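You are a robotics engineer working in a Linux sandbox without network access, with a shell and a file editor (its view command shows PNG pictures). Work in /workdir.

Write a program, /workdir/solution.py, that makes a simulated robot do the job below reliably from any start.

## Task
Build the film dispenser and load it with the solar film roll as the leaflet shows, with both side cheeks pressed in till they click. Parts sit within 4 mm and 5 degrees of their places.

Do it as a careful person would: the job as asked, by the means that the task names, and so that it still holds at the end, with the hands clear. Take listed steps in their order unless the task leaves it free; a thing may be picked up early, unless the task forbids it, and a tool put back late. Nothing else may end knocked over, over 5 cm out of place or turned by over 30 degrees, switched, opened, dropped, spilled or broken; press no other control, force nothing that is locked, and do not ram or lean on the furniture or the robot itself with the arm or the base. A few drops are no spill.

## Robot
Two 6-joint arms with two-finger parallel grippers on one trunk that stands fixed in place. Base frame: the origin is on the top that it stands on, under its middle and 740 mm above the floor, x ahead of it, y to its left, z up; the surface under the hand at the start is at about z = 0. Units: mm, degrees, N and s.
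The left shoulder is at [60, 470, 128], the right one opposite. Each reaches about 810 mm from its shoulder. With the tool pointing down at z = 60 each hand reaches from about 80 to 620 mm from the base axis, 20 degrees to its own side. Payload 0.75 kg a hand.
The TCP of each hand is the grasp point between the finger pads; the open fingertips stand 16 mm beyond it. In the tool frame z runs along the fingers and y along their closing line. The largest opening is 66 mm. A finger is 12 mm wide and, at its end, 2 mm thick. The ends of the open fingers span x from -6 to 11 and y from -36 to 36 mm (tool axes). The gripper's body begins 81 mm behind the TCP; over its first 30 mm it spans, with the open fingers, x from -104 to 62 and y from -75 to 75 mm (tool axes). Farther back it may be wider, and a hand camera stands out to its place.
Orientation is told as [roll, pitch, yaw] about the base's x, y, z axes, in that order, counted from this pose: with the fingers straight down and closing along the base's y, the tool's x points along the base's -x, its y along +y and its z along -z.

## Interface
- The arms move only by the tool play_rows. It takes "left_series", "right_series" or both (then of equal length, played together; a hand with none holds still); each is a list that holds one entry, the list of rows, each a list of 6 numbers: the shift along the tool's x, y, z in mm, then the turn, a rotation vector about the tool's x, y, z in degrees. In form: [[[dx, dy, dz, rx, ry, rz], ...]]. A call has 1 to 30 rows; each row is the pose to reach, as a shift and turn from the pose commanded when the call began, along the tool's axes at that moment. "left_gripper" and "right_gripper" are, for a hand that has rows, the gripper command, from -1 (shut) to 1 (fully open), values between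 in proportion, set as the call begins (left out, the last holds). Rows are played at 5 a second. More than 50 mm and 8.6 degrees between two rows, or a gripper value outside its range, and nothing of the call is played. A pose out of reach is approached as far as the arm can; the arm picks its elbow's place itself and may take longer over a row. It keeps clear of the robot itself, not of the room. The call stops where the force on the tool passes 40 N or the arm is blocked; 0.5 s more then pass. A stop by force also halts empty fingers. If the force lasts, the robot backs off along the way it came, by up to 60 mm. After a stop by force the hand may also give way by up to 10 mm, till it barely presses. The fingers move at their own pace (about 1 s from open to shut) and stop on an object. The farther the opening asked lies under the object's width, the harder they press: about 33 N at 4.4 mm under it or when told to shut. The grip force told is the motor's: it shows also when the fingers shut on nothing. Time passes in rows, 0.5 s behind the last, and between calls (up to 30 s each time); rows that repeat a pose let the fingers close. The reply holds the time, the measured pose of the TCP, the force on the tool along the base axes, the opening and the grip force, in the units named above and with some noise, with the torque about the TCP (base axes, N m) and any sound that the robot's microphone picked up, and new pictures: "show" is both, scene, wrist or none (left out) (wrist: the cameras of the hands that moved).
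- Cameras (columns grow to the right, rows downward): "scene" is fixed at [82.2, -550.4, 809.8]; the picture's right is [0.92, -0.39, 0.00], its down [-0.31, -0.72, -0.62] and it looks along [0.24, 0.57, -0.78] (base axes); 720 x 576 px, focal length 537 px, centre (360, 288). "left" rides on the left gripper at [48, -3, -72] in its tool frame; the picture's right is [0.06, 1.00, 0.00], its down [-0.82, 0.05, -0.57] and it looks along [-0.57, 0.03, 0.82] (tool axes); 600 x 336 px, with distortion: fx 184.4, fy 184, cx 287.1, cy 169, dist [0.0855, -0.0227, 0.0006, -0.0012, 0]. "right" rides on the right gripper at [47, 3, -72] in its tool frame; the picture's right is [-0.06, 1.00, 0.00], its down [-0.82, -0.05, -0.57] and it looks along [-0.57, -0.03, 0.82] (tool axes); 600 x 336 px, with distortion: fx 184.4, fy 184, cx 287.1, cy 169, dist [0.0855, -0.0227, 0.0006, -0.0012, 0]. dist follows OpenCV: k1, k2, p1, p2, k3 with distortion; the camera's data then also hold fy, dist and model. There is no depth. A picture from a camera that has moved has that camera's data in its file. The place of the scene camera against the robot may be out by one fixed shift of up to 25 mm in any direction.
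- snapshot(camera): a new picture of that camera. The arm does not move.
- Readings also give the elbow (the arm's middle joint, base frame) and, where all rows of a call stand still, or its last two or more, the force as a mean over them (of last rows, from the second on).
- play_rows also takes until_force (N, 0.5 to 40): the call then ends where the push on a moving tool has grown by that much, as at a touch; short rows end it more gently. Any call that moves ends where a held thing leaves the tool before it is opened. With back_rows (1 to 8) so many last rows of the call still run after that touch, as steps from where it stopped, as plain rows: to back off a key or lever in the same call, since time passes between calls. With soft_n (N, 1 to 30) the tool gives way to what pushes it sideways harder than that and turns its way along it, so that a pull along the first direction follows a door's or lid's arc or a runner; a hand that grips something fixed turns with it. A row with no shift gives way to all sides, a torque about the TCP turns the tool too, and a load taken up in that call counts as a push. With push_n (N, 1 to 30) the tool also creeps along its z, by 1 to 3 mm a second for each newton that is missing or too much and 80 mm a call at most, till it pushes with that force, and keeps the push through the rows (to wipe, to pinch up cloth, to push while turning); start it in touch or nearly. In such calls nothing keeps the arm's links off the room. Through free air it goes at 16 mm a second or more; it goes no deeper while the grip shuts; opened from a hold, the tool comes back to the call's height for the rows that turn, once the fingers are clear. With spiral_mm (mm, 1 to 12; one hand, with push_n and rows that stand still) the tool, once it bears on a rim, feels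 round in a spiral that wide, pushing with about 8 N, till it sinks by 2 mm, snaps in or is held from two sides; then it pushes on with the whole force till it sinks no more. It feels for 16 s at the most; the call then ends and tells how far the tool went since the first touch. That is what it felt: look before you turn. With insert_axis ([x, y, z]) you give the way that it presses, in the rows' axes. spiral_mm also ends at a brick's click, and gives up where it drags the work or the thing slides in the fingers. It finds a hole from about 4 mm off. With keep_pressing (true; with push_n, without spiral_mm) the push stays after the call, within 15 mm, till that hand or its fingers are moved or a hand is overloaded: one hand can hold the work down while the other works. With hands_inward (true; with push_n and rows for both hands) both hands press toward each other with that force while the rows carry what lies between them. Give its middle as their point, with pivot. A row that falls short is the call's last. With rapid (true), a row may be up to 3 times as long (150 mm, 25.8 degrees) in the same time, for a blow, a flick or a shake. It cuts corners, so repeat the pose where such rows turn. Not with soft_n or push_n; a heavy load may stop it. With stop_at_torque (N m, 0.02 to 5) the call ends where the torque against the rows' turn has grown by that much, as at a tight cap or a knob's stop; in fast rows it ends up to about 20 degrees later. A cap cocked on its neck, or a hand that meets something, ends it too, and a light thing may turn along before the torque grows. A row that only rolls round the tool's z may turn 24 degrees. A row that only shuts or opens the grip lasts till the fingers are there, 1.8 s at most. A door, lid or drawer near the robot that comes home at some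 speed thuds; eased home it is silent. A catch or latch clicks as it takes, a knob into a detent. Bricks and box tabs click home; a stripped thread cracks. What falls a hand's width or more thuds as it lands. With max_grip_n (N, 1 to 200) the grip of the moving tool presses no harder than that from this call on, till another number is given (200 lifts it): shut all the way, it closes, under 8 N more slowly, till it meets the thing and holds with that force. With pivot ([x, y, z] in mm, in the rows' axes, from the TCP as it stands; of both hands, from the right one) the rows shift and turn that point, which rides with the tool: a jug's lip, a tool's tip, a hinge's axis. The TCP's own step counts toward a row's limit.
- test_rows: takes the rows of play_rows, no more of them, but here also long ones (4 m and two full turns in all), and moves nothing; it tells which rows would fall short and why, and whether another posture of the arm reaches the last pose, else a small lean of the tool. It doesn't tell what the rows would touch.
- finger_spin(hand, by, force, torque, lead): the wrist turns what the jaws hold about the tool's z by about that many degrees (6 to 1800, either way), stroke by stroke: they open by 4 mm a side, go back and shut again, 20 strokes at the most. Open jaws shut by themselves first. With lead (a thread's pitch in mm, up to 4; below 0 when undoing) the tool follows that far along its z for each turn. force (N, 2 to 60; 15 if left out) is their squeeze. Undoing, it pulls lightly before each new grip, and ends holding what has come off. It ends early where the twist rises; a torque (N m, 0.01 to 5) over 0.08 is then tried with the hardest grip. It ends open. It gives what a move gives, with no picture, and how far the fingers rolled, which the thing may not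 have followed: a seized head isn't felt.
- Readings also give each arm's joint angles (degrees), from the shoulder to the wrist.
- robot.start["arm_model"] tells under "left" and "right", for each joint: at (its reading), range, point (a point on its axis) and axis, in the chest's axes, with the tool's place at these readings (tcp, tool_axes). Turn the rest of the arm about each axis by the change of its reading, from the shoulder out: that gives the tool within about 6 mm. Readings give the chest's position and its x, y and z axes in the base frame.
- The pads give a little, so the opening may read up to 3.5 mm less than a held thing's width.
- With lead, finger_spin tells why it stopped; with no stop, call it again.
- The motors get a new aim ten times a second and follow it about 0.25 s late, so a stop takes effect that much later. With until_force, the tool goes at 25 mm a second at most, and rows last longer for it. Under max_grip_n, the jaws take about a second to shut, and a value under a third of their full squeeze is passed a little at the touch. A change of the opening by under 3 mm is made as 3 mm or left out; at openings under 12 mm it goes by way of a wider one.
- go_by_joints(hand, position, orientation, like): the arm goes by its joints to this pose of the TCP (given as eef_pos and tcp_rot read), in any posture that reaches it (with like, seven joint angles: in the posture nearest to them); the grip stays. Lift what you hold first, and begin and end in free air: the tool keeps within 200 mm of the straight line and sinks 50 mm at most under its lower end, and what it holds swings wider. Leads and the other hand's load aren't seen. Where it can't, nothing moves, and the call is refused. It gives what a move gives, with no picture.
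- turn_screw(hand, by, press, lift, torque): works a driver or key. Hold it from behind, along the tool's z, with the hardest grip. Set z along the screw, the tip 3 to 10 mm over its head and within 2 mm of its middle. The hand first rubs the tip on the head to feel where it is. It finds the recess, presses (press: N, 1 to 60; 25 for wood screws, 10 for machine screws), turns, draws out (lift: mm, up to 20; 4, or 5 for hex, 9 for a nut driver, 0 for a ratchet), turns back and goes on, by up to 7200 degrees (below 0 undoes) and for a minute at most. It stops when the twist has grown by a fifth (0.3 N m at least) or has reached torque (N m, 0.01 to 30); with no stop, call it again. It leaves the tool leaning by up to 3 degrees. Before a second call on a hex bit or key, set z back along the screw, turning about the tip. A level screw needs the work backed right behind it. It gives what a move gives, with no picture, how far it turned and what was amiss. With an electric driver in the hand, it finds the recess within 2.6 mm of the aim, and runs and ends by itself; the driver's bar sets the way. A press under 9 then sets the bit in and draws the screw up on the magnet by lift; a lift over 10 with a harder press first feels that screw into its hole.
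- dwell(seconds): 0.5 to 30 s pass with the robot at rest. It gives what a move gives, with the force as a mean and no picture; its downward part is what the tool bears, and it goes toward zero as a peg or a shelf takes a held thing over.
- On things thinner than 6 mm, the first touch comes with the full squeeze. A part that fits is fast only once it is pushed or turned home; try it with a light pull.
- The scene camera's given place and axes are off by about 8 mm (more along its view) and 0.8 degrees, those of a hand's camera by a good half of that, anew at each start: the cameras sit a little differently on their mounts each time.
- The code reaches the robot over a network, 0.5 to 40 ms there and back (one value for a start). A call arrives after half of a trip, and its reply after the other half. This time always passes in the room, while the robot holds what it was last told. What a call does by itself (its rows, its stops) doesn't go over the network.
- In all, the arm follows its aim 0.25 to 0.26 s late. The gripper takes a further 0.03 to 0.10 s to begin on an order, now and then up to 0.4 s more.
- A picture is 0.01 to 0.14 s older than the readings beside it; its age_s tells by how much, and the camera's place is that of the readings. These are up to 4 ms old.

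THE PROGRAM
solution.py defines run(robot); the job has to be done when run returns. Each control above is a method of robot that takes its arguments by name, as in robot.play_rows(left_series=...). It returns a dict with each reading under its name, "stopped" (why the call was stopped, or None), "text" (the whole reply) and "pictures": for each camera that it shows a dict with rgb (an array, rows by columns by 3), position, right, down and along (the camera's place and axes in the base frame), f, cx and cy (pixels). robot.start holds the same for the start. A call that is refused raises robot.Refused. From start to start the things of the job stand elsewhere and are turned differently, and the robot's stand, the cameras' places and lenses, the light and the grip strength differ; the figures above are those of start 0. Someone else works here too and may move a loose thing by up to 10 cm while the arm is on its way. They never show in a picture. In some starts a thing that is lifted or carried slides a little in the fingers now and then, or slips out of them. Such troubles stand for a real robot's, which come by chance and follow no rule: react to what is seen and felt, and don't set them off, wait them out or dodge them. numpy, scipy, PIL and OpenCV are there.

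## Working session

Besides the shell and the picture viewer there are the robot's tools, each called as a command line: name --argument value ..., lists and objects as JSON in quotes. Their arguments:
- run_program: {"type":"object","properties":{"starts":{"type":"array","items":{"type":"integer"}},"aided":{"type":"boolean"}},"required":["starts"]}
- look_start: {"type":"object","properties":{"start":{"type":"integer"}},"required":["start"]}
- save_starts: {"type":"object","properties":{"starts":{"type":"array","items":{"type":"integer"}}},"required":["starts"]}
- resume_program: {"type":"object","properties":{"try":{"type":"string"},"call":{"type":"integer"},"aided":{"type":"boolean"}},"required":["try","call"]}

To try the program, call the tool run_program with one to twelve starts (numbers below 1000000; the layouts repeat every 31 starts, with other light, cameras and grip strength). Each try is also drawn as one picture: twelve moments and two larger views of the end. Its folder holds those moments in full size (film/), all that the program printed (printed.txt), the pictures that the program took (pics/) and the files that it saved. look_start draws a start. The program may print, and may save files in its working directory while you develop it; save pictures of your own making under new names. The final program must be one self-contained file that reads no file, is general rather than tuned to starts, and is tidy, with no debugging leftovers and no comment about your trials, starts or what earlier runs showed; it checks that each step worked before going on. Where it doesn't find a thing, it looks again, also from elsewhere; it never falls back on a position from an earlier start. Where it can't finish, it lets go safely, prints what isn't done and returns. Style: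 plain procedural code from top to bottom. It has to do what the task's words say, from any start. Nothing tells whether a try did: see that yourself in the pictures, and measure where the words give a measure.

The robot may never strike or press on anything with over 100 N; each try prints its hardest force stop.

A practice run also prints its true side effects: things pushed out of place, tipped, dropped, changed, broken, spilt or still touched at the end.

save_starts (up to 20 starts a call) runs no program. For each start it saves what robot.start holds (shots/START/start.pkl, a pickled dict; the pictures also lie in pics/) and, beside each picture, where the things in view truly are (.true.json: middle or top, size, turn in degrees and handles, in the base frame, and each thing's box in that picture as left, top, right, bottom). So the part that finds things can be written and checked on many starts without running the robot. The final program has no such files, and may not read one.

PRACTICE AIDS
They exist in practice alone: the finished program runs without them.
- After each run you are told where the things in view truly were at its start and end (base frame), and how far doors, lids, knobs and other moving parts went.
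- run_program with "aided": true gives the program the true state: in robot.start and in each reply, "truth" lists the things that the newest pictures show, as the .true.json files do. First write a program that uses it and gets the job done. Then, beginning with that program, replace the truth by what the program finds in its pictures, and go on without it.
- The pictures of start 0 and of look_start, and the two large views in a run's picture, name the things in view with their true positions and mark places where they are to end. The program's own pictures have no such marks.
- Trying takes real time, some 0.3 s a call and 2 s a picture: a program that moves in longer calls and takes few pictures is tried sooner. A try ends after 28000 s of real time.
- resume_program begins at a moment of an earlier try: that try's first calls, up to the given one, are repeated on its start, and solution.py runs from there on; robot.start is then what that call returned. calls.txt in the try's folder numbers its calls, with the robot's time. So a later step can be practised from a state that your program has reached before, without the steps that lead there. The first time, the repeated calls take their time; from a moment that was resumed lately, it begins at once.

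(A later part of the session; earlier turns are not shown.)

```bash
cd /workdir; cat tools/off.py tools/v.py tools/sg.py tools/moves.py tools/mv.py tools/tr.py tools/ed.py; cat runs/015_start5/notes.txt
```

```text
import sys,pickle,glob,time; sys.path[:0]=['/workdir','/workdir/tools']
import sol; from sol import *
sol.note=sol.report=sol.note_plan=lambda *a:None
from tab2 import truth
np.set_printoptions(precision=2,suppress=True,linewidth=190)
def load(run):
    if '_' not in run: run=sorted(glob.glob(f'/workdir/runs/*_start{run}'))[-1].split('/')[-1]
    D=pickle.load(open(f'/workdir/runs/{run}/log.pkl','rb'))
    L,N,E=D if isinstance(D,tuple) else (D,{},None)
    w=new_world(Record(start=L[0][2])); w.log=L; w.notes=N; w.truth=truth(int(run.split('start')[1])%31); V=[]
    if E is None:
        import re; t=open(f'/workdir/runs/{run}/printed.txt').read().split('\n'); E=[(np.array(x.strip('[] ').split(),float),None) for x in t[3:5]]
    for a,(e,t) in zip(w.arms,E): a.errors=e; a.tint=t; a.finger_margin=1.5
    for i,(name,kw,r,_) in enumerate(L[1:],1):
        read(w,r)
        for a in w.arms:
            if a.name in r.get('pictures',{}): v=taken_view(w,a,r['pictures'][a.name]); v.rgb=r['pictures'][a.name]['rgb']; v.call=i; v.note=N.get(i); v.truth=r.get('truth'); V.append(v)
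    for a in w.arms:
        if a.tint is None and any(v.arm is a for v in V):
            a.tint=table_tint([v.image for v in V if v.arm is a][:5])
            for v in V:
                if v.arm is a: v.colours=relative_colours(v.image,a.tint)
    return w,V
def restore(w,v):
    for t,p in zip(w.things,v.note['poses']): t.pose=p
    for p,s,k in zip(w.parts,v.note['seats'],v.note['stand']): p.seat=s; p.shape=CHEEK_IN_STAND if k else p.kind.shape
    w.base.shape=join([BASE]+[placed(p.kind.shape,p.seat) for p in w.parts if p.seat is not None])
def by_call(V,*calls): return [next(v for v in V if v.call==c) for c in calls]
def true_poses(w,name,things=None):
    out=[]
    for t in things or w.truth:
        if name in t['name']:
            c=list(t['centre'])
            if name in('base','leaflet'): c[2]=0
            if 'cheek' in name: c[2]+=CHEEK_FOOT-60
            out.append(shift(*c)@turn(Z,t['yaw']))
    return out
def draw(v,items,sc=1.5,scen=(),gamma=.8,label=''):
    im=cv2.resize((255*(v.rgb[...,::-1]/255.)**gamma).astype('uint8'),None,fx=sc,fy=sc,interpolation=cv2.INTER_CUBIC)
    for it in items:
        e=outline(v,it[0],it[1],it[2] if len(it)>2 else scen)
        if not len(e.pixels): continue
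        r,q=match_edges(v,e,3)
        for u,n,a,b in zip(e.pixels,e.normals,r,q):
            cv2.circle(im,tuple(np.round(((u+.5)*sc-.5)*16).astype(int)),int(9*sc),(0,255,0) if b>.25 and abs(a)<1.2 else (0,160,255) if b>.25 else (0,0,255),-1,cv2.LINE_AA,4)
    cv2.putText(im,f'{v.call} {v.arm.name[0]} {label}',(4,14),0,.5,(0,0,255)); return im
def mosaic(ims,cols,f='/workdir/view/c.png'):
    ims=list(ims)
    while len(ims)%cols: ims.append(np.zeros_like(ims[0]))
    cv2.imwrite(f,np.vstack([np.hstack(ims[i:i+cols]) for i in range(0,len(ims),cols)]))
def ortho(V,h=10):
    P=np.dstack([TABLE_GRID,np.full(TABLE_GRID.shape[:2],h)]); tot=0; wt=0
    for v in V:
        s=apply(inv(v.camera),P); px=project(v.lens,s); k=((s[...,2]>40)&in_picture(px,2)&(sample(v.depth,px/4)>s[...,2]))*1e5*(v.camera[2,3])/norm(s,axis=-1).clip(200)**3
        tot=tot+k[...,None]*sample(v.image,px); wt=wt+k
    return (tot/(wt[...,None]+.05)).clip(0,255).astype('uint8')[...,::-1].transpose(1,0,2)[::-1,::-1].copy()
# v.py RUN cols scale call.. : the views with the outlines that the program expected
from off import *
w,V=load(sys.argv[1]); ims=[]
for v in by_call(V,*map(int,sys.argv[4:])):
    restore(w,v); items=[(t.shape,t.pose,scenery(w,t)) for t in w.things if t.pose is not None and t is not w.leaflet]
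    ims.append(draw(v,items,float(sys.argv[3])))
mosaic(ims,int(sys.argv[2]))
# sg.py RUN scale call.. : refit of the sight that ends at each call, drawn in both views
from sights import *
w,V=load(sys.argv[1]); ims=[]; sc=float(sys.argv[2])
for c in map(int,sys.argv[3:]):
    a,b=by_call(V,c-1,c); restore(w,b); p,held=subject(w,a); sp=p.kind.spread_in_hand if held else (1.5,4,4,.01 if p.kind.round else 2,2,2)
    S=scenery(w,p,w.base); f,g=firm_fit(w,[a,b],[guess(p.shape,p.pose,sp),guess(w.base.shape,w.base.pose,BASE_SPREAD)],S)
    print(c,f.change,f.count,round(f.share,2),round(f.support,2),'|',g.change,g.count,round(g.share,2),round(g.support,2))
    for v in (a,b):
        cam=v.camera
        if v is b:
            h,=fit([v],[guess(g.shape,g.pose,VIEW_SPREAD*2)],S+[placed(f.shape,f.pose)],(5,3),v); v.camera=g.pose@inv(h.pose)@cam
        im=draw(v,[(f.shape,f.pose,S+[placed(g.shape,g.pose)]),(g.shape,g.pose,S+[placed(f.shape,f.pose)])],sc,gamma=.65)
        u=(project(v.lens,apply(inv(v.camera),f.pose[None,:3,3]))[0]*sc).astype(int); W,H=760,min(520,im.shape[0])
        x=np.clip(u[0]-W//2,0,im.shape[1]-W); y=np.clip(u[1]-H//2,0,im.shape[0]-H); im=im[y:y+H,x:x+W].copy(); cv2.putText(im,str(v.call),(4,14),0,.5,(0,0,255)); ims.append(im)
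mosaic(ims,2)
# moves.py RUN.. : things that moved while no hand held them (aided runs)
from off import *
import pickle
for run in sys.argv[1:]:
    L,N,E=pickle.load(open(f'/workdir/runs/{run}/log.pkl','rb')); w=new_world(Record(start=L[0][2])); known=[]
    for a,(e,t) in zip(w.arms,E): a.errors=e
    prev=None
    for i,(n,kw,r,_) in enumerate(L):
        read(w,r); tcp=[tool_pose(a)[:3,3] for a in w.arms]; T=r.get('truth') or []
        fresh=[t for t in T if not any(k['name']==t['name'] and norm(np.subtract(k['centre'],t['centre']))<4 and abs((k['yaw']-t['yaw']+90)%180-90)<4 for k in known)]
        for t in fresh:
            old=[k for k in known if k['name']==t['name'] and not any(u['name']==k['name'] and norm(np.subtract(k['centre'],u['centre']))<4 and u is not t for u in T)]
            n_all=2 if t['name'] in('side cheek','carrying roller') else 1
            if sum(k['name']==t['name'] for k in known)<n_all: known.append(t); continue
            if not old: continue
            k=min(old,key=lambda k:norm(np.subtract(k['centre'],t['centre']))); known.remove(k); known.append(t)
            d=[norm(p-t['centre']) for p in tcp]; j=int(np.argmin(d))
            held=any(norm(p-t['centre'])<110 and (18<a.width<28 or 47<a.width<53.5) for p,a in zip(tcp,w.arms))
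            if not held: print(run,i,t['name'],k['centre'],k['yaw'],'->',t['centre'],t['yaw'],'tcp dist before/after',round(min(norm(p-k['centre']) for p in prev)),round(min(norm(p-k['centre']) for p in tcp)))
        prev=tcp
# mv.py RUN lo hi name : when did the logged truth of a thing change
from off import *
w,V=load(sys.argv[1]); last=None
for i in range(int(sys.argv[2]),min(int(sys.argv[3])+1,len(w.log))):
    n,kw,r,_=w.log[i]; read(w,r); k=[x for x in kw if 'series' in x][0]; a=w.arms[k[0]=='r']
    t=[(x['centre'],x['yaw']) for x in r.get('truth') or [] if sys.argv[4] in x['name']]
    print(i,k[0],f"t{r['time']:.0f}",tool_pose(a)[:3,3].round(),f'w{a.width:.0f}','PIC'*bool(r.get('pictures')),t if t!=last else ''); last=t
# tr.py RUN lo hi arm : trace of the calibrated tool pose per call
from off import *
w,V=load(sys.argv[1]); a=w.arms[sys.argv[4]=='r']
for i in range(int(sys.argv[2]),int(sys.argv[3])+1):
    n,kw,r,_=w.log[i]; read(w,r); k=[x for x in kw if 'series' in x][0]; T=tool_pose(a)
    print(i,k[0],len(kw[k][0]),f"t{r['time']:.0f}",'last row',np.round(kw[k][0][-1][:3],1),'at',T[:3,3].round(1),'z',T[:3,2].round(2),'q',a.q.round(),'F',np.round(r[a.name+'_wrist_force']),f'w{a.width:.0f}',r['stopped'] or '',*[l for l in r['text'].splitlines() if l.startswith('heard')])
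def edit(p,*pairs):
    p='/workdir/src/'+p; s=open(p).read()
    for a,b in pairs:
        assert s.count(a)==1,(p,a,s.count(a))
        s=s.replace(a,b)
    open(p,'w').write(s)
def between(p,a,b,new):
    p='/workdir/src/'+p; s=open(p).read(); i=s.index(a); j=s.index(b,i) if b else len(s)
    open(p,'w').write(s[:i]+new+s[j:])
  25 locate leaflet 666.3 -102.7 2.7 -0.2 -0.0 -91.7 n320 sh0.84 sup0.64 sd 0.8 0.8 0.7
  64 calibration 1.1 1.5 1.1 2.9 2.5 2.3 2.0 1.8 0.8 0.6 0.7 1.6 1.1 1.6 1.6 1.9 2.5 1.7 2.0 1.7
  64 locate side cheek 451.4 -323.1 82.2 -0.4 0.2 89.8 n336 sh0.81 sup0.80 sd 0.5 0.5 0.7
  64 locate side cheek 451.3 -393.4 82.1 -0.1 0.2 89.9 n238 sh0.96 sup0.93 sd 0.6 0.6 0.8
  64 locate carrying roller 181.1 158.3 10.8 -0.2 0.2 92.8 n764 sh0.94 sup0.73 sd 0.5 0.4 0.7
  64 locate carrying roller 543.8 284.6 12.7 -0.4 0.4 100.5 n454 sh0.94 sup0.81 sd 0.7 0.7 0.8
  64 locate guide roller 360.7 253.0 20.3 0.1 -0.1 89.9 n615 sh0.88 sup0.76 sd 0.6 0.4 0.7
  64 locate film roll 122.3 -150.5 27.2 -0.2 0.1 108.3 n835 sh0.79 sup0.76 sd 0.4 0.4 0.5
  64 locate brake roller 415.9 253.0 19.7 -0.1 0.1 89.9 n618 sh0.85 sup0.46 sd 0.7 0.4 0.8
  64 PLAN side cheek right 10 lean/slide/roll 15 0 0 
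  67 above 0.7 0.2 1.9 -0.4 0.1 -0.1 n142 sh0.94 sup0.93 sd 0.3 0.1 0.5
  67 moved 0.7 0.2 1.9 -0.4 0.1 -0.1
  71 above 0.1 0.3 0.1 0.1 0.0 -0.0 n163 sh0.94 sup0.94 sd 0.2 0.1 0.4
  71 moved 0.1 0.3 0.1 0.1 0.0 -0.0
  74 above -0.0 0.2 -0.0 -0.0 0.0 -0.0 n206 sh0.85 sup0.84 sd 0.2 0.1 0.2
  74 moved -0.0 0.2 -0.0 -0.0 0.0 -0.0
  75 shut 26.0 -0.8 -0.4 -0.3 0.1 0.1 -0.3
  81 part 0.1 0.5 -0.1 0.3 -0.6 -0.2 n231 sh0.87 sup0.86 sd 0.2 0.1 0.1
  81 base -0.5 -1.3 -1.0 0.0 -0.1 0.1 n366 sh0.93 sup0.92 sd 0.2 0.3 0.5
  81 miss 0.3 -0.9 6.5 -0.1 -0.9 -0.3
  87 part -0.3 -0.1 -0.2 0.0 0.1 0.0 n230 sh0.88 sup0.92 sd 0.2 0.1 0.2
  87 base 0.0 0.1 -1.1 0.0 -0.1 0.0 n322 sh0.91 sup0.92 sd 0.1 0.3 0.5
  87 miss 0.4 1.2 -0.1 -0.0 -0.1 0.2
  91 part 0.2 -0.0 0.7 0.0 0.1 -0.1 n215 sh0.86 sup0.86 sd 0.2 0.1 0.2
  91 base 0.1 -0.1 -0.7 -0.0 -0.0 0.0 n257 sh0.84 sup0.82 sd 0.2 0.3 0.5
  91 miss 0.2 -0.9 4.7 -0.4 -0.0 -0.2
  97 part 0.2 -0.1 1.0 -0.1 -0.2 0.0 n215 sh0.86 sup0.86 sd 0.2 0.1 0.2
  97 base -0.0 -0.2 -0.6 0.0 -0.0 -0.1 n239 sh0.81 sup0.79 sd 0.1 0.4 0.5
  97 miss 0.6 -0.9 -1.3 -0.1 -0.1 0.4
  98 enter -2.0 -1.6 2.5 -0.4 -0.2 -0.3
  99 enter -0.8 -0.1 2.4 -0.3 -0.2 0.1
  100 enter -0.1 2.7 2.6 0.2 -0.4 -0.1
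  101 enter 0.2 2.0 0.5 0.2 -0.4 -0.1
  102 in 0.0 0.7 1.2 
  103 press 6 0.4 0.3 0.9 -0.5 -0.2 -0.0 
  104 press 12 -0.0 0.9 -0.1 -1.0 0.4 0.0 heard: snap
  110 part -0.1 -0.8 -0.2 0.3 -0.7 -0.1 n190 sh0.92 sup0.91 sd 0.2 0.1 0.5
  110 base 0.7 -0.0 -0.3 -0.1 -0.1 -0.0 n195 sh0.72 sup0.71 sd 0.2 0.4 0.6
  110 seated -0.7 -1.0 0.2 0.4 -0.6 -0.1
  113 PLAN side cheek right 0 lean/slide/roll 0 0 0 
  116 above 1.0 0.3 1.9 -0.4 0.3 -0.2 n112 sh0.89 sup0.86 sd 0.2 0.1 0.7
  116 moved 1.0 0.3 1.9 -0.4 0.3 -0.2
  119 above 0.0 -0.1 0.2 -0.1 0.0 0.0 n138 sh0.88 sup0.87 sd 0.2 0.1 0.5
  119 moved 0.0 -0.1 0.2 -0.1 0.0 0.0
  122 above 0.1 0.3 -0.0 -0.0 0.0 -0.0 n174 sh0.86 sup0.84 sd 0.1 0.1 0.2
  122 moved 0.1 0.3 -0.0 -0.0 0.0 -0.0
  123 shut 26.0 -0.8 -1.0 0.7 0.3 -0.0 -0.1
  131 part -0.2 1.0 -6.8 -0.0 -0.0 -0.1 n193 sh0.88 sup0.93 sd 0.2 0.1 0.2
  131 base -0.2 2.0 1.4 0.1 -0.0 -0.0 n307 sh0.83 sup0.82 sd 0.2 0.3 0.5
  131 miss 0.6 -3.2 -6.3 -0.1 0.1 0.2
  137 part 0.2 -0.1 -0.1 0.0 0.1 -0.0 n203 sh0.92 sup0.94 sd 0.2 0.1 0.2
  137 base 0.0 0.1 1.4 0.0 -0.0 -0.1 n319 sh0.85 sup0.82 sd 0.2 0.3 0.5
  137 miss -1.1 -0.0 -0.6 -0.0 -0.1 0.1
  141 part 0.1 0.0 0.1 0.1 0.1 0.0 n186 sh0.95 sup0.98 sd 0.2 0.1 0.2
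  141 base -2.4 -0.2 1.3 -0.0 -0.1 0.1 n218 sh0.72 sup0.57 sd 0.3 0.3 0.5
  141 miss 1.7 0.1 -0.1 0.2 0.2 0.1
  147 part -0.3 -0.1 0.2 -0.0 0.0 0.0 n185 sh0.93 sup0.98 sd 0.2 0.1 0.2
  147 base -1.2 0.6 1.6 -0.1 -0.2 -0.2 n248 sh0.73 sup0.60 sd 0.1 0.3 0.5
  147 miss 0.4 0.7 1.6 0.3 0.3 0.0
  148 enter -1.0 -0.5 -1.7 -0.2 -0.1 0.2
  149 enter -0.8 2.9 3.2 0.5 0.3 0.0
  150 enter -0.1 3.0 3.2 0.5 0.3 -0.4
151 While fitting the side cheek: something is in the way of the right hand.
  161 part 0.0 0.6 1.2 -0.2 -0.9 -0.2 n216 sh0.91 sup0.95 sd 0.2 0.1 0.2
  161 base 3.4 -0.1 1.7 0.1 0.0 0.1 n309 sh0.82 sup0.75 sd 0.2 0.3 0.5
  161 miss -3.8 1.5 0.7 -0.1 -0.9 -0.4
  167 part 0.3 -0.5 -0.1 -0.0 -0.1 0.0 n200 sh0.85 sup0.93 sd 0.2 0.1 0.2
  167 base 0.2 -0.3 1.7 0.0 0.0 0.0 n301 sh0.80 sup0.75 sd 0.2 0.3 0.5
  167 miss -1.0 -0.4 -0.5 0.1 0.1 0.0
  171 part -0.3 -0.0 0.3 0.0 0.1 0.0 n184 sh0.84 sup0.86 sd 0.2 0.1 0.2
  171 base -0.4 0.3 2.0 0.1 0.0 0.1 n203 sh0.66 sup0.55 sd 0.3 0.3 0.5
  171 miss 0.2 1.2 -0.2 -0.0 0.2 -0.1
  172 enter 1.0 1.4 -1.5 -0.3 0.2 0.2
  173 enter 0.4 -0.2 -0.1 -0.1 -0.0 -0.0
  174 enter 0.9 1.7 -0.5 0.2 0.3 -0.1
  175 enter 0.7 1.1 1.4 0.4 0.1 0.0
  176 in -0.0 0.1 1.6 
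  177 press 6 -0.1 -0.0 1.3 0.3 0.2 -0.0 
  178 press 12 0.2 -0.3 0.4 0.1 0.1 -0.0 heard: snap
  184 part -0.1 -1.0 1.9 0.3 -0.1 0.0 n165 sh0.92 sup0.92 sd 0.2 0.1 0.7
  184 base -0.7 -0.8 1.1 -0.0 -0.1 0.1 n233 sh0.70 sup0.67 sd 0.2 0.3 0.6
  184 seated 0.7 -0.5 0.7 0.3 -0.0 -0.1
  187 PLAN carrying roller right 18 lean/slide/roll 25 0 0 
  192 above -3.5 1.8 -0.6 -0.0 0.4 -0.2 n112 sh1.00 sup1.00 sd 2.9 0.1 1.4
  192 moved -3.5 1.8 -0.6 -0.0 0.4 -0.2
  196 above -0.2 -0.3 -0.6 -0.0 -0.0 0.0 n120 sh1.00 sup1.00 sd 3.2 0.1 1.1
  196 moved -0.2 -0.3 -0.6 -0.0 -0.0 0.0
  199 above 0.4 -0.1 -0.7 -0.0 -0.0 -0.0 n131 sh1.00 sup1.00 sd 3.8 0.1 0.5
  199 moved 0.4 -0.1 -0.7 -0.0 -0.0 -0.0
  200 shut 21.1 0.1 -0.6 -2.0 0.2 0.1 -0.4
  209 part 2.5 0.5 -0.5 0.0 0.0 -0.3 n146 sh0.94 sup0.89 sd 0.8 0.1 0.4
  209 base 1.6 -0.5 0.4 -0.0 -0.2 -0.2 n405 sh0.80 sup0.82 sd 0.5 0.2 0.3
  209 miss 0.5 -0.6 3.7 -0.2 -0.1 0.1
  215 part -0.3 -0.1 0.6 0.0 -0.1 0.1 n137 sh0.97 sup0.95 sd 1.2 0.1 0.4
  215 base 0.1 -0.3 1.1 0.3 -0.4 -0.0 n326 sh0.76 sup0.66 sd 1.0 0.2 0.1
  215 miss 0.9 -0.0 -0.9 0.4 -0.6 -0.1
217 While fitting the carrying roller: something is in the way of the right hand.
  228 part -0.2 0.0 1.3 0.0 -2.0 -0.1 n159 sh0.92 sup0.76 sd 0.8 0.1 0.5
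  228 base 0.1 0.1 0.5 0.0 -0.1 0.0 n313 sh0.71 sup0.62 sd 0.6 0.2 0.3
  228 miss -0.4 1.6 2.8 -0.3 -1.7 0.2
  231 part 0.0 -0.0 -0.2 0.0 0.1 -0.0 n165 sh0.96 sup0.83 sd 0.8 0.1 0.5
  231 base -0.1 0.1 0.3 0.0 -0.1 -0.0 n324 sh0.73 sup0.73 sd 0.5 0.2 0.3
  231 miss 0.0 -0.2 0.1 -0.1 -0.0 -0.2
  237 part 0.6 -0.1 0.3 -0.0 0.1 0.1 n143 sh0.97 sup0.97 sd 1.0 0.1 0.5
  237 base 0.6 -0.4 1.0 0.3 -0.3 -0.0 n311 sh0.75 sup0.70 sd 1.0 0.1 0.2
  237 miss 1.2 -2.0 -1.0 0.2 -0.2 0.2
  243 part -0.2 0.2 -0.4 -0.0 -0.1 0.1 n146 sh0.95 sup0.98 sd 1.0 0.1 0.5
  243 base -0.1 -0.0 0.8 0.3 -0.3 0.0 n313 sh0.75 sup0.69 sd 1.0 0.1 0.2
  243 miss -0.6 1.5 0.5 0.3 -0.2 -0.1
  249 part -0.0 0.1 -0.1 -0.0 0.0 0.0 n141 sh0.96 sup0.93 sd 1.0 0.1 0.5
  249 base 0.0 0.0 0.8 0.3 -0.3 0.0 n308 sh0.74 sup0.66 sd 1.0 0.1 0.2
  249 miss 0.0 0.3 -0.7 -0.2 -0.1 0.2
  251 in -0.2 -0.9 1.6 
  256 part 0.0 -0.1 2.9 0.0 -0.8 -0.2 n188 sh0.99 sup0.94 sd 0.6 0.1 1.1
  256 base -0.8 0.4 0.8 0.2 -0.1 0.1 n438 sh0.79 sup0.80 sd 0.5 0.2 0.2
  256 seated 0.9 -0.4 2.0 -0.2 -0.7 -0.3
  260 PLAN carrying roller left 21 lean/slide/roll 30 0 0 
  263 above 4.1 -1.0 -0.3 0.0 -0.3 -0.1 n112 sh1.00 sup1.00 sd 3.1 0.1 1.3
  263 moved 4.1 -1.0 -0.3 0.0 -0.3 -0.1
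  267 above 1.0 0.1 -0.2 0.0 0.1 0.0 n120 sh0.99 sup0.72 sd 3.7 0.1 1.0
  267 moved 1.0 0.1 -0.2 0.0 0.1 0.0
  270 above -0.0 -0.1 -0.9 0.0 0.4 -0.1 n119 sh0.93 sup0.11 sd 4.9 0.1 0.5
  270 moved -0.0 -0.1 -0.9 0.0 0.4 -0.1
  271 shut 21.1 -2.3 0.5 -0.9 0.0 -0.1 0.1
  279 part 3.9 0.2 -3.4 0.0 0.2 -0.1 n158 sh0.98 sup0.97 sd 0.7 0.1 0.5
  279 base -1.7 2.0 -0.2 -0.2 -0.2 -0.1 n493 sh0.76 sup0.71 sd 0.5 0.2 0.3
  279 miss 7.2 -3.0 2.3 0.5 0.4 -0.3
  285 part 0.6 0.1 0.1 0.0 0.0 0.1 n148 sh0.94 sup0.72 sd 0.8 0.1 0.5
  285 base 0.3 -0.1 -0.3 -0.2 -0.3 -0.0 n487 sh0.76 sup0.71 sd 0.5 0.2 0.3
  285 miss 0.4 0.6 -0.2 -0.2 -0.1 0.3
  291 part 1.2 0.3 1.2 0.0 0.2 -0.1 n141 sh0.98 sup0.99 sd 0.9 0.1 0.4
  291 base 0.7 0.0 0.1 -0.3 -0.2 0.0 n462 sh0.77 sup0.71 sd 0.8 0.1 0.1
  291 miss 0.9 1.1 0.6 0.1 0.2 0.1
  293 in 0.1 -1.4 1.3 
  298 part 0.1 -0.4 -0.3 0.0 -0.2 -0.0 n182 sh0.99 sup0.94 sd 0.9 0.1 0.6
  298 base -0.7 -0.1 -0.4 -0.2 -0.2 0.0 n594 sh0.79 sup0.68 sd 0.5 0.1 0.2
  298 seated 1.0 -0.4 -0.0 0.2 -0.0 -0.1
  302 PLAN guide roller left 20 lean/slide/roll 25 0 0 
  305 above -1.8 -0.0 0.1 0.0 -0.1 0.0 n99 sh0.82 sup0.50 sd 3.2 0.1 1.4
  305 moved 1.6 1.4 -1.1 0.0 -0.1 -0.2
  308 above 0.9 0.0 0.0 0.0 -0.1 0.0 n87 sh0.74 sup0.35 sd 3.4 0.1 1.1
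  308 moved -7.8 -0.1 2.5 0.0 -0.6 0.0
  311 above 0.0 -0.0 0.1 0.0 0.1 0.0 n54 sh0.79 sup0.49 sd 2.7 0.2 0.6
  311 moved -96.5 -0.2 0.9 0.0 1.9 -0.1
311 While fitting the guide roller: the guide roller is not where it was.
  322 locate guide roller 359.9 253.7 21.8 0.1 -0.1 89.9 n311 sh0.97 sup0.96 sd 0.8 0.8 1.0
  323 PLAN guide roller left 30 lean/slide/roll 15 -40 0 
  326 above -2.5 0.2 -0.3 0.0 0.1 -0.2 n102 sh0.82 sup0.82 sd 3.3 0.1 1.5
  326 moved -2.5 0.2 -0.3 0.0 0.1 -0.2
  331 above 0.7 -0.0 -0.0 0.0 -0.1 0.0 n89 sh0.83 sup0.11 sd 3.2 0.1 1.3
  331 moved -71.3 0.1 -0.1 -0.0 -0.4 0.1
  334 above 1.3 0.0 0.1 -0.0 0.2 0.0 n64 sh0.72 sup0.26 sd 3.0 0.1 0.7
  334 moved -102.6 -0.2 -0.3 -0.1 1.0 0.3
334 While fitting the guide roller: the guide roller is not where it was.
  347 locate guide roller 360.1 253.9 21.7 -0.1 0.1 89.9 n307 sh0.97 sup0.97 sd 0.9 0.7 1.2
  349 PLAN guide roller left 38 lean/slide/roll 25 -20 0 
  352 above 0.3 0.0 -0.3 -0.0 -0.2 -0.0 n100 sh0.81 sup0.82 sd 3.2 0.1 1.4
  352 moved -7.2 0.4 0.2 -0.0 -1.0 -0.3
  355 above -2.2 -0.2 0.5 -0.0 0.1 0.0 n89 sh0.86 sup0.33 sd 3.4 0.1 1.2
  355 moved -49.4 0.3 -1.3 -0.0 0.3 0.0
355 While fitting the guide roller: the guide roller is not where it was.
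  367 locate guide roller 360.2 253.2 21.4 0.1 -0.1 89.9 n303 sh0.98 sup0.98 sd 0.8 0.7 1.0
  368 PLAN guide roller left 39 lean/slide/roll 35 20 0 
  371 above 1.5 -1.0 -0.4 0.0 0.1 -0.2 n86 sh0.88 sup0.86 sd 3.0 0.2 1.3
  371 moved 1.5 -1.0 -0.4 0.0 0.1 -0.2
  375 above 1.4 -0.1 -0.5 0.0 0.1 0.0 n98 sh0.91 sup0.90 sd 3.4 0.1 0.9
  375 moved 1.4 -0.1 -0.5 0.0 0.1 0.0
  378 above -2.7 -0.0 -0.0 -0.0 0.0 -0.0 n108 sh0.92 sup0.91 sd 4.2 0.1 0.3
  378 moved 9.2 0.1 -0.2 0.0 0.5 -0.1
  379 shut 21.1 -8.8 -0.2 5.4 -0.0 0.3 0.3
  387 part -1.0 -0.0 0.0 -0.0 -0.0 -0.0 n138 sh0.92 sup0.90 sd 0.8 0.1 0.3
  387 base -0.0 0.1 -0.2 -0.0 -0.1 -0.1 n465 sh0.77 sup0.70 sd 0.6 0.3 0.5
  387 miss 13.2 -1.6 0.5 0.3 0.3 0.2
  393 part -0.1 0.4 -0.3 -0.0 -0.0 -0.1 n140 sh0.94 sup0.68 sd 0.8 0.1 0.3
  393 base -0.2 -0.3 0.1 -0.2 -0.3 0.0 n514 sh0.77 sup0.72 sd 0.6 0.3 0.4
  393 miss 0.2 1.6 3.3 0.3 -0.2 -0.4
  399 part 1.0 -0.4 -1.0 -0.0 -0.1 0.1 n124 sh0.95 sup0.96 sd 0.8 0.4 0.9
  399 base 0.0 0.1 0.7 0.3 -0.4 -0.0 n410 sh0.72 sup0.64 sd 0.7 0.1 0.2
  399 miss 0.4 -0.3 -4.1 -0.9 0.1 0.2
  405 part 0.0 -0.1 0.9 -0.0 0.2 0.1 n130 sh0.96 sup0.96 sd 0.7 0.2 0.5
  405 base -0.0 0.1 1.1 0.3 -0.3 -0.0 n414 sh0.73 sup0.69 sd 0.6 0.1 0.2
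  405 miss -0.2 1.1 1.6 0.3 0.2 0.0
  407 in 0.4 -0.1 1.0 
  412 part -0.4 0.7 -0.2 0.0 -0.3 -0.0 n156 sh1.00 sup1.00 sd 0.9 0.2 0.6
  412 base 0.3 0.2 -0.2 -0.1 -0.2 0.0 n702 sh0.81 sup0.65 sd 0.4 0.1 0.2
  412 seated -0.5 0.4 -0.2 0.1 -0.0 -0.0
  415 PLAN film roll right 0 lean/slide/roll 0 0 0 
  419 above -0.4 -0.0 -0.4 0.0 -0.1 -0.0 n104 sh0.92 sup0.86 sd 2.1 0.1 1.1
  419 moved 6.4 1.5 -5.3 -0.0 -0.1 0.1
  423 above -0.0 -0.5 1.2 -0.0 0.2 -0.0 n98 sh0.82 sup0.82 sd 2.4 0.1 0.8
  423 moved -0.0 -0.5 1.2 -0.0 0.2 -0.0
  426 above 0.0 0.0 0.0 0.0 0.0 0.0 n0 sh0.00 sup0.00 sd 5.0 8.0 2.0
  426 moved 0.0 0.0 0.0 0.0 0.0 -0.0
  427 shut 51.1 -0.1 -0.6 0.1 0.2 -0.1 0.0
  435 part -0.3 0.5 -0.4 -0.0 0.2 0.1 n55 sh0.79 sup0.80 sd 4.9 1.2 1.4
  435 base 0.3 0.3 0.2 -0.1 0.0 -0.0 n380 sh0.83 sup0.72 sd 1.2 1.2 1.1
  435 miss -99.1 5.5 5.9 0.2 0.5 -0.5
  441 part 0.1 0.0 0.1 0.0 -0.0 0.2 n42 sh0.60 sup0.52 sd 1.8 1.3 1.6
  441 base 0.0 -0.4 -0.4 -0.1 -0.0 0.0 n394 sh0.80 sup0.53 sd 0.7 0.6 1.0
  441 miss 94.6 -9.6 5.5 -0.3 -2.8 -3.5
  447 part -0.5 0.8 -0.6 -0.0 0.3 0.4 n60 sh0.82 sup0.82 sd 4.8 1.2 1.5
  447 base 0.1 0.3 0.2 -0.1 -0.0 -0.0 n364 sh0.81 sup0.69 sd 1.2 1.1 1.1
  447 miss -93.0 4.2 1.5 0.0 0.4 0.4
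  453 part 0.7 -0.1 -0.3 -0.0 0.1 0.1 n39 sh0.64 sup0.48 sd 2.1 1.3 1.6
  453 base -0.0 -0.4 -0.3 -0.1 -0.0 0.1 n384 sh0.81 sup0.52 sd 1.2 0.6 1.1
  453 miss 95.1 -4.4 2.8 0.3 -0.7 -0.2
  460 part -1.5 0.9 -0.5 -0.0 0.2 -0.6 n44 sh0.62 sup0.74 sd 1.1 1.3 1.6
  460 base 0.5 -0.3 0.1 -0.2 -0.1 -0.0 n313 sh0.78 sup0.66 sd 1.1 1.1 1.1
  460 miss -2.9 2.5 0.8 0.4 0.3 -0.8
  466 part -0.3 0.6 -0.3 -0.0 -0.8 -0.1 n49 sh0.73 sup0.82 sd 1.1 1.2 1.5
  466 base -0.3 -0.7 -0.3 -0.2 -0.1 0.0 n340 sh0.81 sup0.61 sd 1.1 0.5 1.1
  466 miss 0.9 0.5 -2.5 -0.2 -0.9 -0.2
  472 part 0.2 0.4 0.4 -0.0 0.0 -0.2 n49 sh0.71 sup0.85 sd 1.1 1.2 1.6
  472 base -0.2 0.9 -0.1 -0.1 -0.1 -0.0 n319 sh0.81 sup0.71 sd 1.1 1.1 1.1
  472 miss -0.1 0.1 2.3 0.2 0.2 -0.0
477 While fitting the film roll: something is in the way of the right hand.
481 While fitting the film roll: the right hand cannot bring the film roll to its seat.
481 While fitting the film roll: the right hand cannot bring the film roll to its seat.
  500 locate film roll 123.9 -158.8 27.2 2.6 -2.6 108.6 n305 sh1.00 sup1.00 sd 0.9 0.7 0.9
  503 PLAN film roll right 0 lean/slide/roll 0 0 0 
  507 above 1.3 -0.0 -0.2 0.0 0.5 -0.0 n115 sh0.91 sup0.91 sd 2.1 0.1 1.1
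  507 moved 2.7 -0.2 -3.7 -0.0 2.1 0.1
  510 above 1.8 -0.4 0.1 0.0 0.6 -0.2 n108 sh0.81 sup0.80 sd 2.2 0.1 0.8
  510 moved 1.8 -0.4 0.1 0.0 0.6 -0.2
  513 above -0.4 -0.4 -0.0 0.0 0.0 -0.1 n14 sh0.11 sup0.00 sd 4.4 3.6 1.4
  513 moved 79.1 -47.4 -12.5 -0.1 3.9 21.0
513 While fitting the film roll: the film roll is not where it was.
  523 locate film roll 122.5 -156.2 25.6 0.1 -0.8 108.2 n242 sh0.84 sup0.82 sd 0.9 0.7 1.2
  525 PLAN film roll right 21 lean/slide/roll 10 0 0 
  529 above 0.6 -0.9 -1.3 0.0 0.3 0.5 n121 sh0.96 sup0.86 sd 2.3 0.1 1.0
  529 moved 0.6 -0.9 -1.3 0.0 0.3 0.5
  533 above -0.0 0.1 0.0 0.0 0.0 -0.0 n6 sh0.07 sup0.00 sd 5.0 2.8 2.0
  533 moved -31.2 -23.2 -4.8 -0.0 -8.9 -10.1
533 While fitting the film roll: the film roll is not where it was.
  542 locate film roll 123.4 -156.2 26.1 -0.0 -0.7 108.4 n309 sh0.90 sup0.88 sd 0.7 0.7 0.9
  543 PLAN film roll left 25 lean/slide/roll 35 0 0 
  547 above 1.3 1.9 0.3 0.0 0.1 1.1 n69 sh0.59 sup0.54 sd 2.9 0.6 1.2
  547 moved -2.5 -6.6 -4.3 0.2 3.2 -2.0
  550 above 0.0 0.0 0.0 0.0 0.0 0.0 n0 sh0.00 sup0.00 sd 5.0 8.0 2.0
  550 moved 0.0 0.0 0.0 0.0 0.0 0.0
  553 above 0.0 0.0 0.0 0.0 0.0 0.0 n0 sh0.00 sup0.00 sd 5.0 8.0 2.0
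  553 moved 0.0 0.0 0.0 0.0 0.0 0.0
  554 shut 53.3 -4.7 0.7 -5.4 -0.1 -0.7 -0.5
  561 part 0.1 0.3 -0.5 0.0 -0.1 -0.1 n47 sh0.76 sup0.71 sd 1.2 1.2 1.9
  561 base 0.6 -0.3 0.1 0.0 -0.2 -0.0 n402 sh0.77 sup0.61 sd 1.2 1.1 1.1
  561 miss 7.8 4.1 1.0 -0.2 1.5 -0.6
  567 part 0.4 0.8 -0.6 0.0 0.2 0.2 n53 sh0.82 sup0.75 sd 1.2 1.2 1.9
  567 base 0.2 -0.9 0.0 -0.0 -0.2 -0.1 n382 sh0.76 sup0.62 sd 1.2 1.1 1.1
  567 miss -2.2 -2.0 -3.4 -0.2 0.7 -1.0
  572 part 0.2 0.5 0.4 0.0 -0.7 0.2 n51 sh0.80 sup0.75 sd 1.2 1.2 1.9
  572 base -0.5 0.0 -0.2 0.0 -0.4 0.0 n405 sh0.77 sup0.63 sd 1.2 1.1 1.1
  572 miss -0.2 0.4 0.4 -0.1 -0.9 0.0
  575 part -0.1 -0.7 -1.2 -0.0 0.4 0.1 n59 sh0.91 sup0.93 sd 1.1 1.2 1.9
  575 base 0.0 0.6 -0.2 -0.0 -0.4 -0.0 n366 sh0.74 sup0.60 sd 1.1 1.1 1.1
  575 miss -0.3 -0.8 1.3 0.2 0.5 -0.1
  580 in -2.5 -0.1 2.0 
  585 part 0.5 1.5 -2.1 0.0 -0.7 0.0 n148 sh0.89 sup0.78 sd 1.3 0.2 0.8
  585 base -1.0 1.1 -0.4 -0.0 -0.2 0.2 n525 sh0.77 sup0.74 sd 0.5 0.2 0.4
  585 seated 1.8 0.4 -1.7 0.0 -0.4 -0.2
  588 PLAN brake roller left 24 lean/slide/roll 35 0 0 
  591 above -0.3 -0.0 -0.2 -0.0 -0.2 0.0 n64 sh0.76 sup0.26 sd 3.7 0.2 1.4
  591 moved 41.8 -0.5 -1.2 0.0 1.7 -0.2
591 While fitting the brake roller: the brake roller is not where it was.
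  601 locate brake roller 415.5 253.5 21.1 -0.0 0.0 89.9 n294 sh0.94 sup0.93 sd 0.8 0.7 1.0
  603 PLAN brake roller left 38 lean/slide/roll 25 -40 0 
  606 above -0.9 0.0 -0.2 0.0 -0.1 0.0 n109 sh0.89 sup0.64 sd 3.9 0.1 1.4
  606 moved -16.4 -0.9 -1.7 -0.0 -0.6 -0.0
  610 above -0.4 0.0 -0.1 -0.0 0.0 0.0 n97 sh0.81 sup0.61 sd 3.6 0.1 1.2
  610 moved 47.3 0.1 -0.6 0.0 0.2 -0.0
610 While fitting the brake roller: the brake roller is not where it was.
  621 locate brake roller 414.9 253.3 21.0 -0.2 0.2 89.8 n300 sh0.95 sup0.90 sd 0.8 0.7 1.2
  622 PLAN brake roller left 42 lean/slide/roll 45 20 0 
  625 above -0.2 0.0 0.1 0.0 -0.0 -0.0 n73 sh0.70 sup0.70 sd 3.7 0.1 1.1
  625 moved -19.4 -1.5 -2.3 0.0 -0.7 0.1
625 While fitting the brake roller: the brake roller is not where it was.
  633 locate brake roller 415.9 253.7 20.7 -0.3 0.3 89.8 n304 sh0.94 sup0.94 sd 1.2 0.7 1.0
  634 PLAN brake roller left 42 lean/slide/roll 35 -20 0 
  637 above -4.2 -0.3 0.3 -0.0 0.2 -0.1 n99 sh0.80 sup0.81 sd 3.6 0.1 1.2
  637 moved -4.2 -0.3 0.3 -0.0 0.2 -0.1
  642 above -1.1 -0.0 0.1 -0.0 -0.3 0.0 n80 sh0.83 sup0.83 sd 3.2 0.1 1.0
  642 moved 59.4 -0.0 -1.4 -0.0 0.5 0.0
642 While fitting the brake roller: the brake roller is not where it was.
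  655 locate brake roller 415.5 253.2 20.4 -0.0 0.0 89.9 n268 sh0.88 sup0.87 sd 0.8 0.7 0.9
  657 PLAN brake roller left 54 lean/slide/roll 45 0 0 
  660 above -1.6 -0.0 -0.3 -0.0 -0.0 0.0 n73 sh0.87 sup0.83 sd 3.2 0.2 1.2
  660 moved 33.9 -0.9 -1.0 0.0 0.5 -0.1
660 While fitting the brake roller: the brake roller is not where it was.
  670 locate brake roller 415.8 252.7 21.0 -0.1 0.1 89.8 n274 sh0.93 sup0.92 sd 1.0 0.7 1.2
  672 PLAN brake roller left 58 lean/slide/roll 55 40 0 
  676 above -0.0 -0.0 -0.2 -0.0 -0.1 0.0 n45 sh0.58 sup0.58 sd 3.6 0.3 1.2
  676 moved -8.2 -0.6 -1.8 -0.0 -0.1 -0.0
  680 above 0.5 0.0 0.1 -0.0 -0.1 0.0 n35 sh0.70 sup0.69 sd 2.4 0.5 0.8
  680 moved 67.7 -0.1 -0.4 0.0 0.6 -0.1
680 While fitting the brake roller: the brake roller is not where it was.
  692 locate brake roller 415.5 253.7 21.1 -0.2 0.2 89.8 n305 sh0.93 sup0.92 sd 1.0 0.7 0.9
  693 PLAN brake roller left 60 lean/slide/roll 25 -40 0 
  696 above 0.0 -0.0 -0.2 0.0 -0.1 -0.0 n98 sh0.81 sup0.64 sd 3.7 0.1 1.4
  696 moved -15.4 -0.6 -1.4 -0.0 -0.5 -0.1
  701 above -0.5 -0.0 -0.1 -0.0 -0.2 0.0 n94 sh0.81 sup0.81 sd 3.4 0.1 1.2
  701 moved 52.1 -0.2 -0.6 0.0 1.3 -0.0
701 While fitting the brake roller: the brake roller is not where it was.
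  713 locate brake roller 416.0 252.3 20.1 -0.0 0.0 89.8 n288 sh0.94 sup0.88 sd 0.8 0.7 1.2
  715 PLAN brake roller left 64 lean/slide/roll 35 -20 0 
  718 above -4.1 -0.1 0.5 -0.0 0.3 -0.1 n101 sh0.81 sup0.82 sd 3.7 0.1 1.2
  718 moved -4.1 -0.1 0.5 -0.0 0.3 -0.1
  721 above 0.0 0.3 0.0 -0.0 -0.1 -0.0 n87 sh0.81 sup0.33 sd 3.8 0.1 0.9
  721 moved 41.5 -0.2 -1.2 0.1 -0.8 0.1
721 While fitting the brake roller: the brake roller is not where it was.
  732 locate brake roller 415.4 252.6 20.9 0.1 -0.1 89.8 n293 sh0.93 sup0.92 sd 0.8 0.7 0.9
  733 PLAN brake roller left 70 lean/slide/roll 55 20 0 
  737 above -1.8 0.1 -0.3 -0.0 0.2 -0.0 n46 sh0.73 sup0.52 sd 3.3 0.4 1.1
  737 moved 36.8 -0.2 2.3 -0.1 -3.6 0.8
737 While fitting the brake roller: the brake roller is not where it was.
  747 locate brake roller 415.3 253.6 21.0 0.1 -0.1 89.8 n296 sh0.90 sup0.89 sd 0.8 0.7 1.0
  748 PLAN brake roller left 73 lean/slide/roll -20 40 0 
  751 above -0.5 1.2 -0.5 -0.0 0.2 -0.0 n104 sh0.87 sup0.86 sd 1.4 0.1 1.7
  751 moved -0.5 1.2 -0.5 -0.0 0.2 -0.0
  757 above 0.2 0.1 -0.1 -0.0 0.1 -0.0 n101 sh0.83 sup0.82 sd 1.5 0.1 1.6
  757 moved 0.2 0.1 -0.1 -0.0 0.1 -0.0
  760 above 0.4 0.4 -0.1 0.0 0.0 0.0 n78 sh0.72 sup0.70 sd 1.7 0.1 1.1
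  760 moved 0.4 0.4 -0.1 0.0 0.0 0.0
  761 shut 21.1 0.6 -1.2 -0.8 0.4 0.2 -0.1
  769 part 0.3 1.9 -0.0 0.0 -0.4 -0.1 n131 sh0.94 sup0.93 sd 1.0 0.1 0.6
  769 base 0.7 -1.1 -0.2 -0.0 -0.2 -0.1 n455 sh0.78 sup0.73 sd 1.0 0.1 0.5
  769 miss 0.3 1.1 -1.2 -0.0 -0.8 -0.2
  773 part -0.7 0.2 -0.1 0.0 -0.5 -0.0 n133 sh0.96 sup0.97 sd 0.8 0.1 0.6
  773 base -0.1 -0.4 -0.1 0.1 -0.1 -0.1 n408 sh0.74 sup0.75 sd 0.6 0.1 0.4
  773 miss -0.5 -2.5 -0.7 -0.0 -0.5 0.2
  779 part -0.2 -0.3 0.2 0.0 -0.3 0.0 n124 sh0.89 sup0.92 sd 0.8 0.1 0.7
  779 base 0.2 0.2 -0.0 -0.0 -0.1 0.0 n378 sh0.71 sup0.73 sd 0.7 0.1 0.4
  779 miss -0.0 0.3 0.7 -0.2 -0.2 0.1
  781 in -0.2 -0.1 1.6 
  786 part -1.0 0.1 -1.1 0.0 -0.3 -0.3 n152 sh0.92 sup0.90 sd 0.9 0.2 0.9
  786 base 0.2 0.4 -0.3 -0.2 -0.1 0.1 n537 sh0.75 sup0.66 sd 0.3 0.1 0.4
  786 seated -0.9 -0.7 -0.8 0.2 -0.2 -0.4
790 The dispenser is built and loaded.
790 calls 791 pictures 223 cpu 228 time 1942.2
```

```bash
cd /workdir/tools; python3 v.py 015_start5 2 1.4 308 311 591 610 642 680
```

```text
(no output)
```

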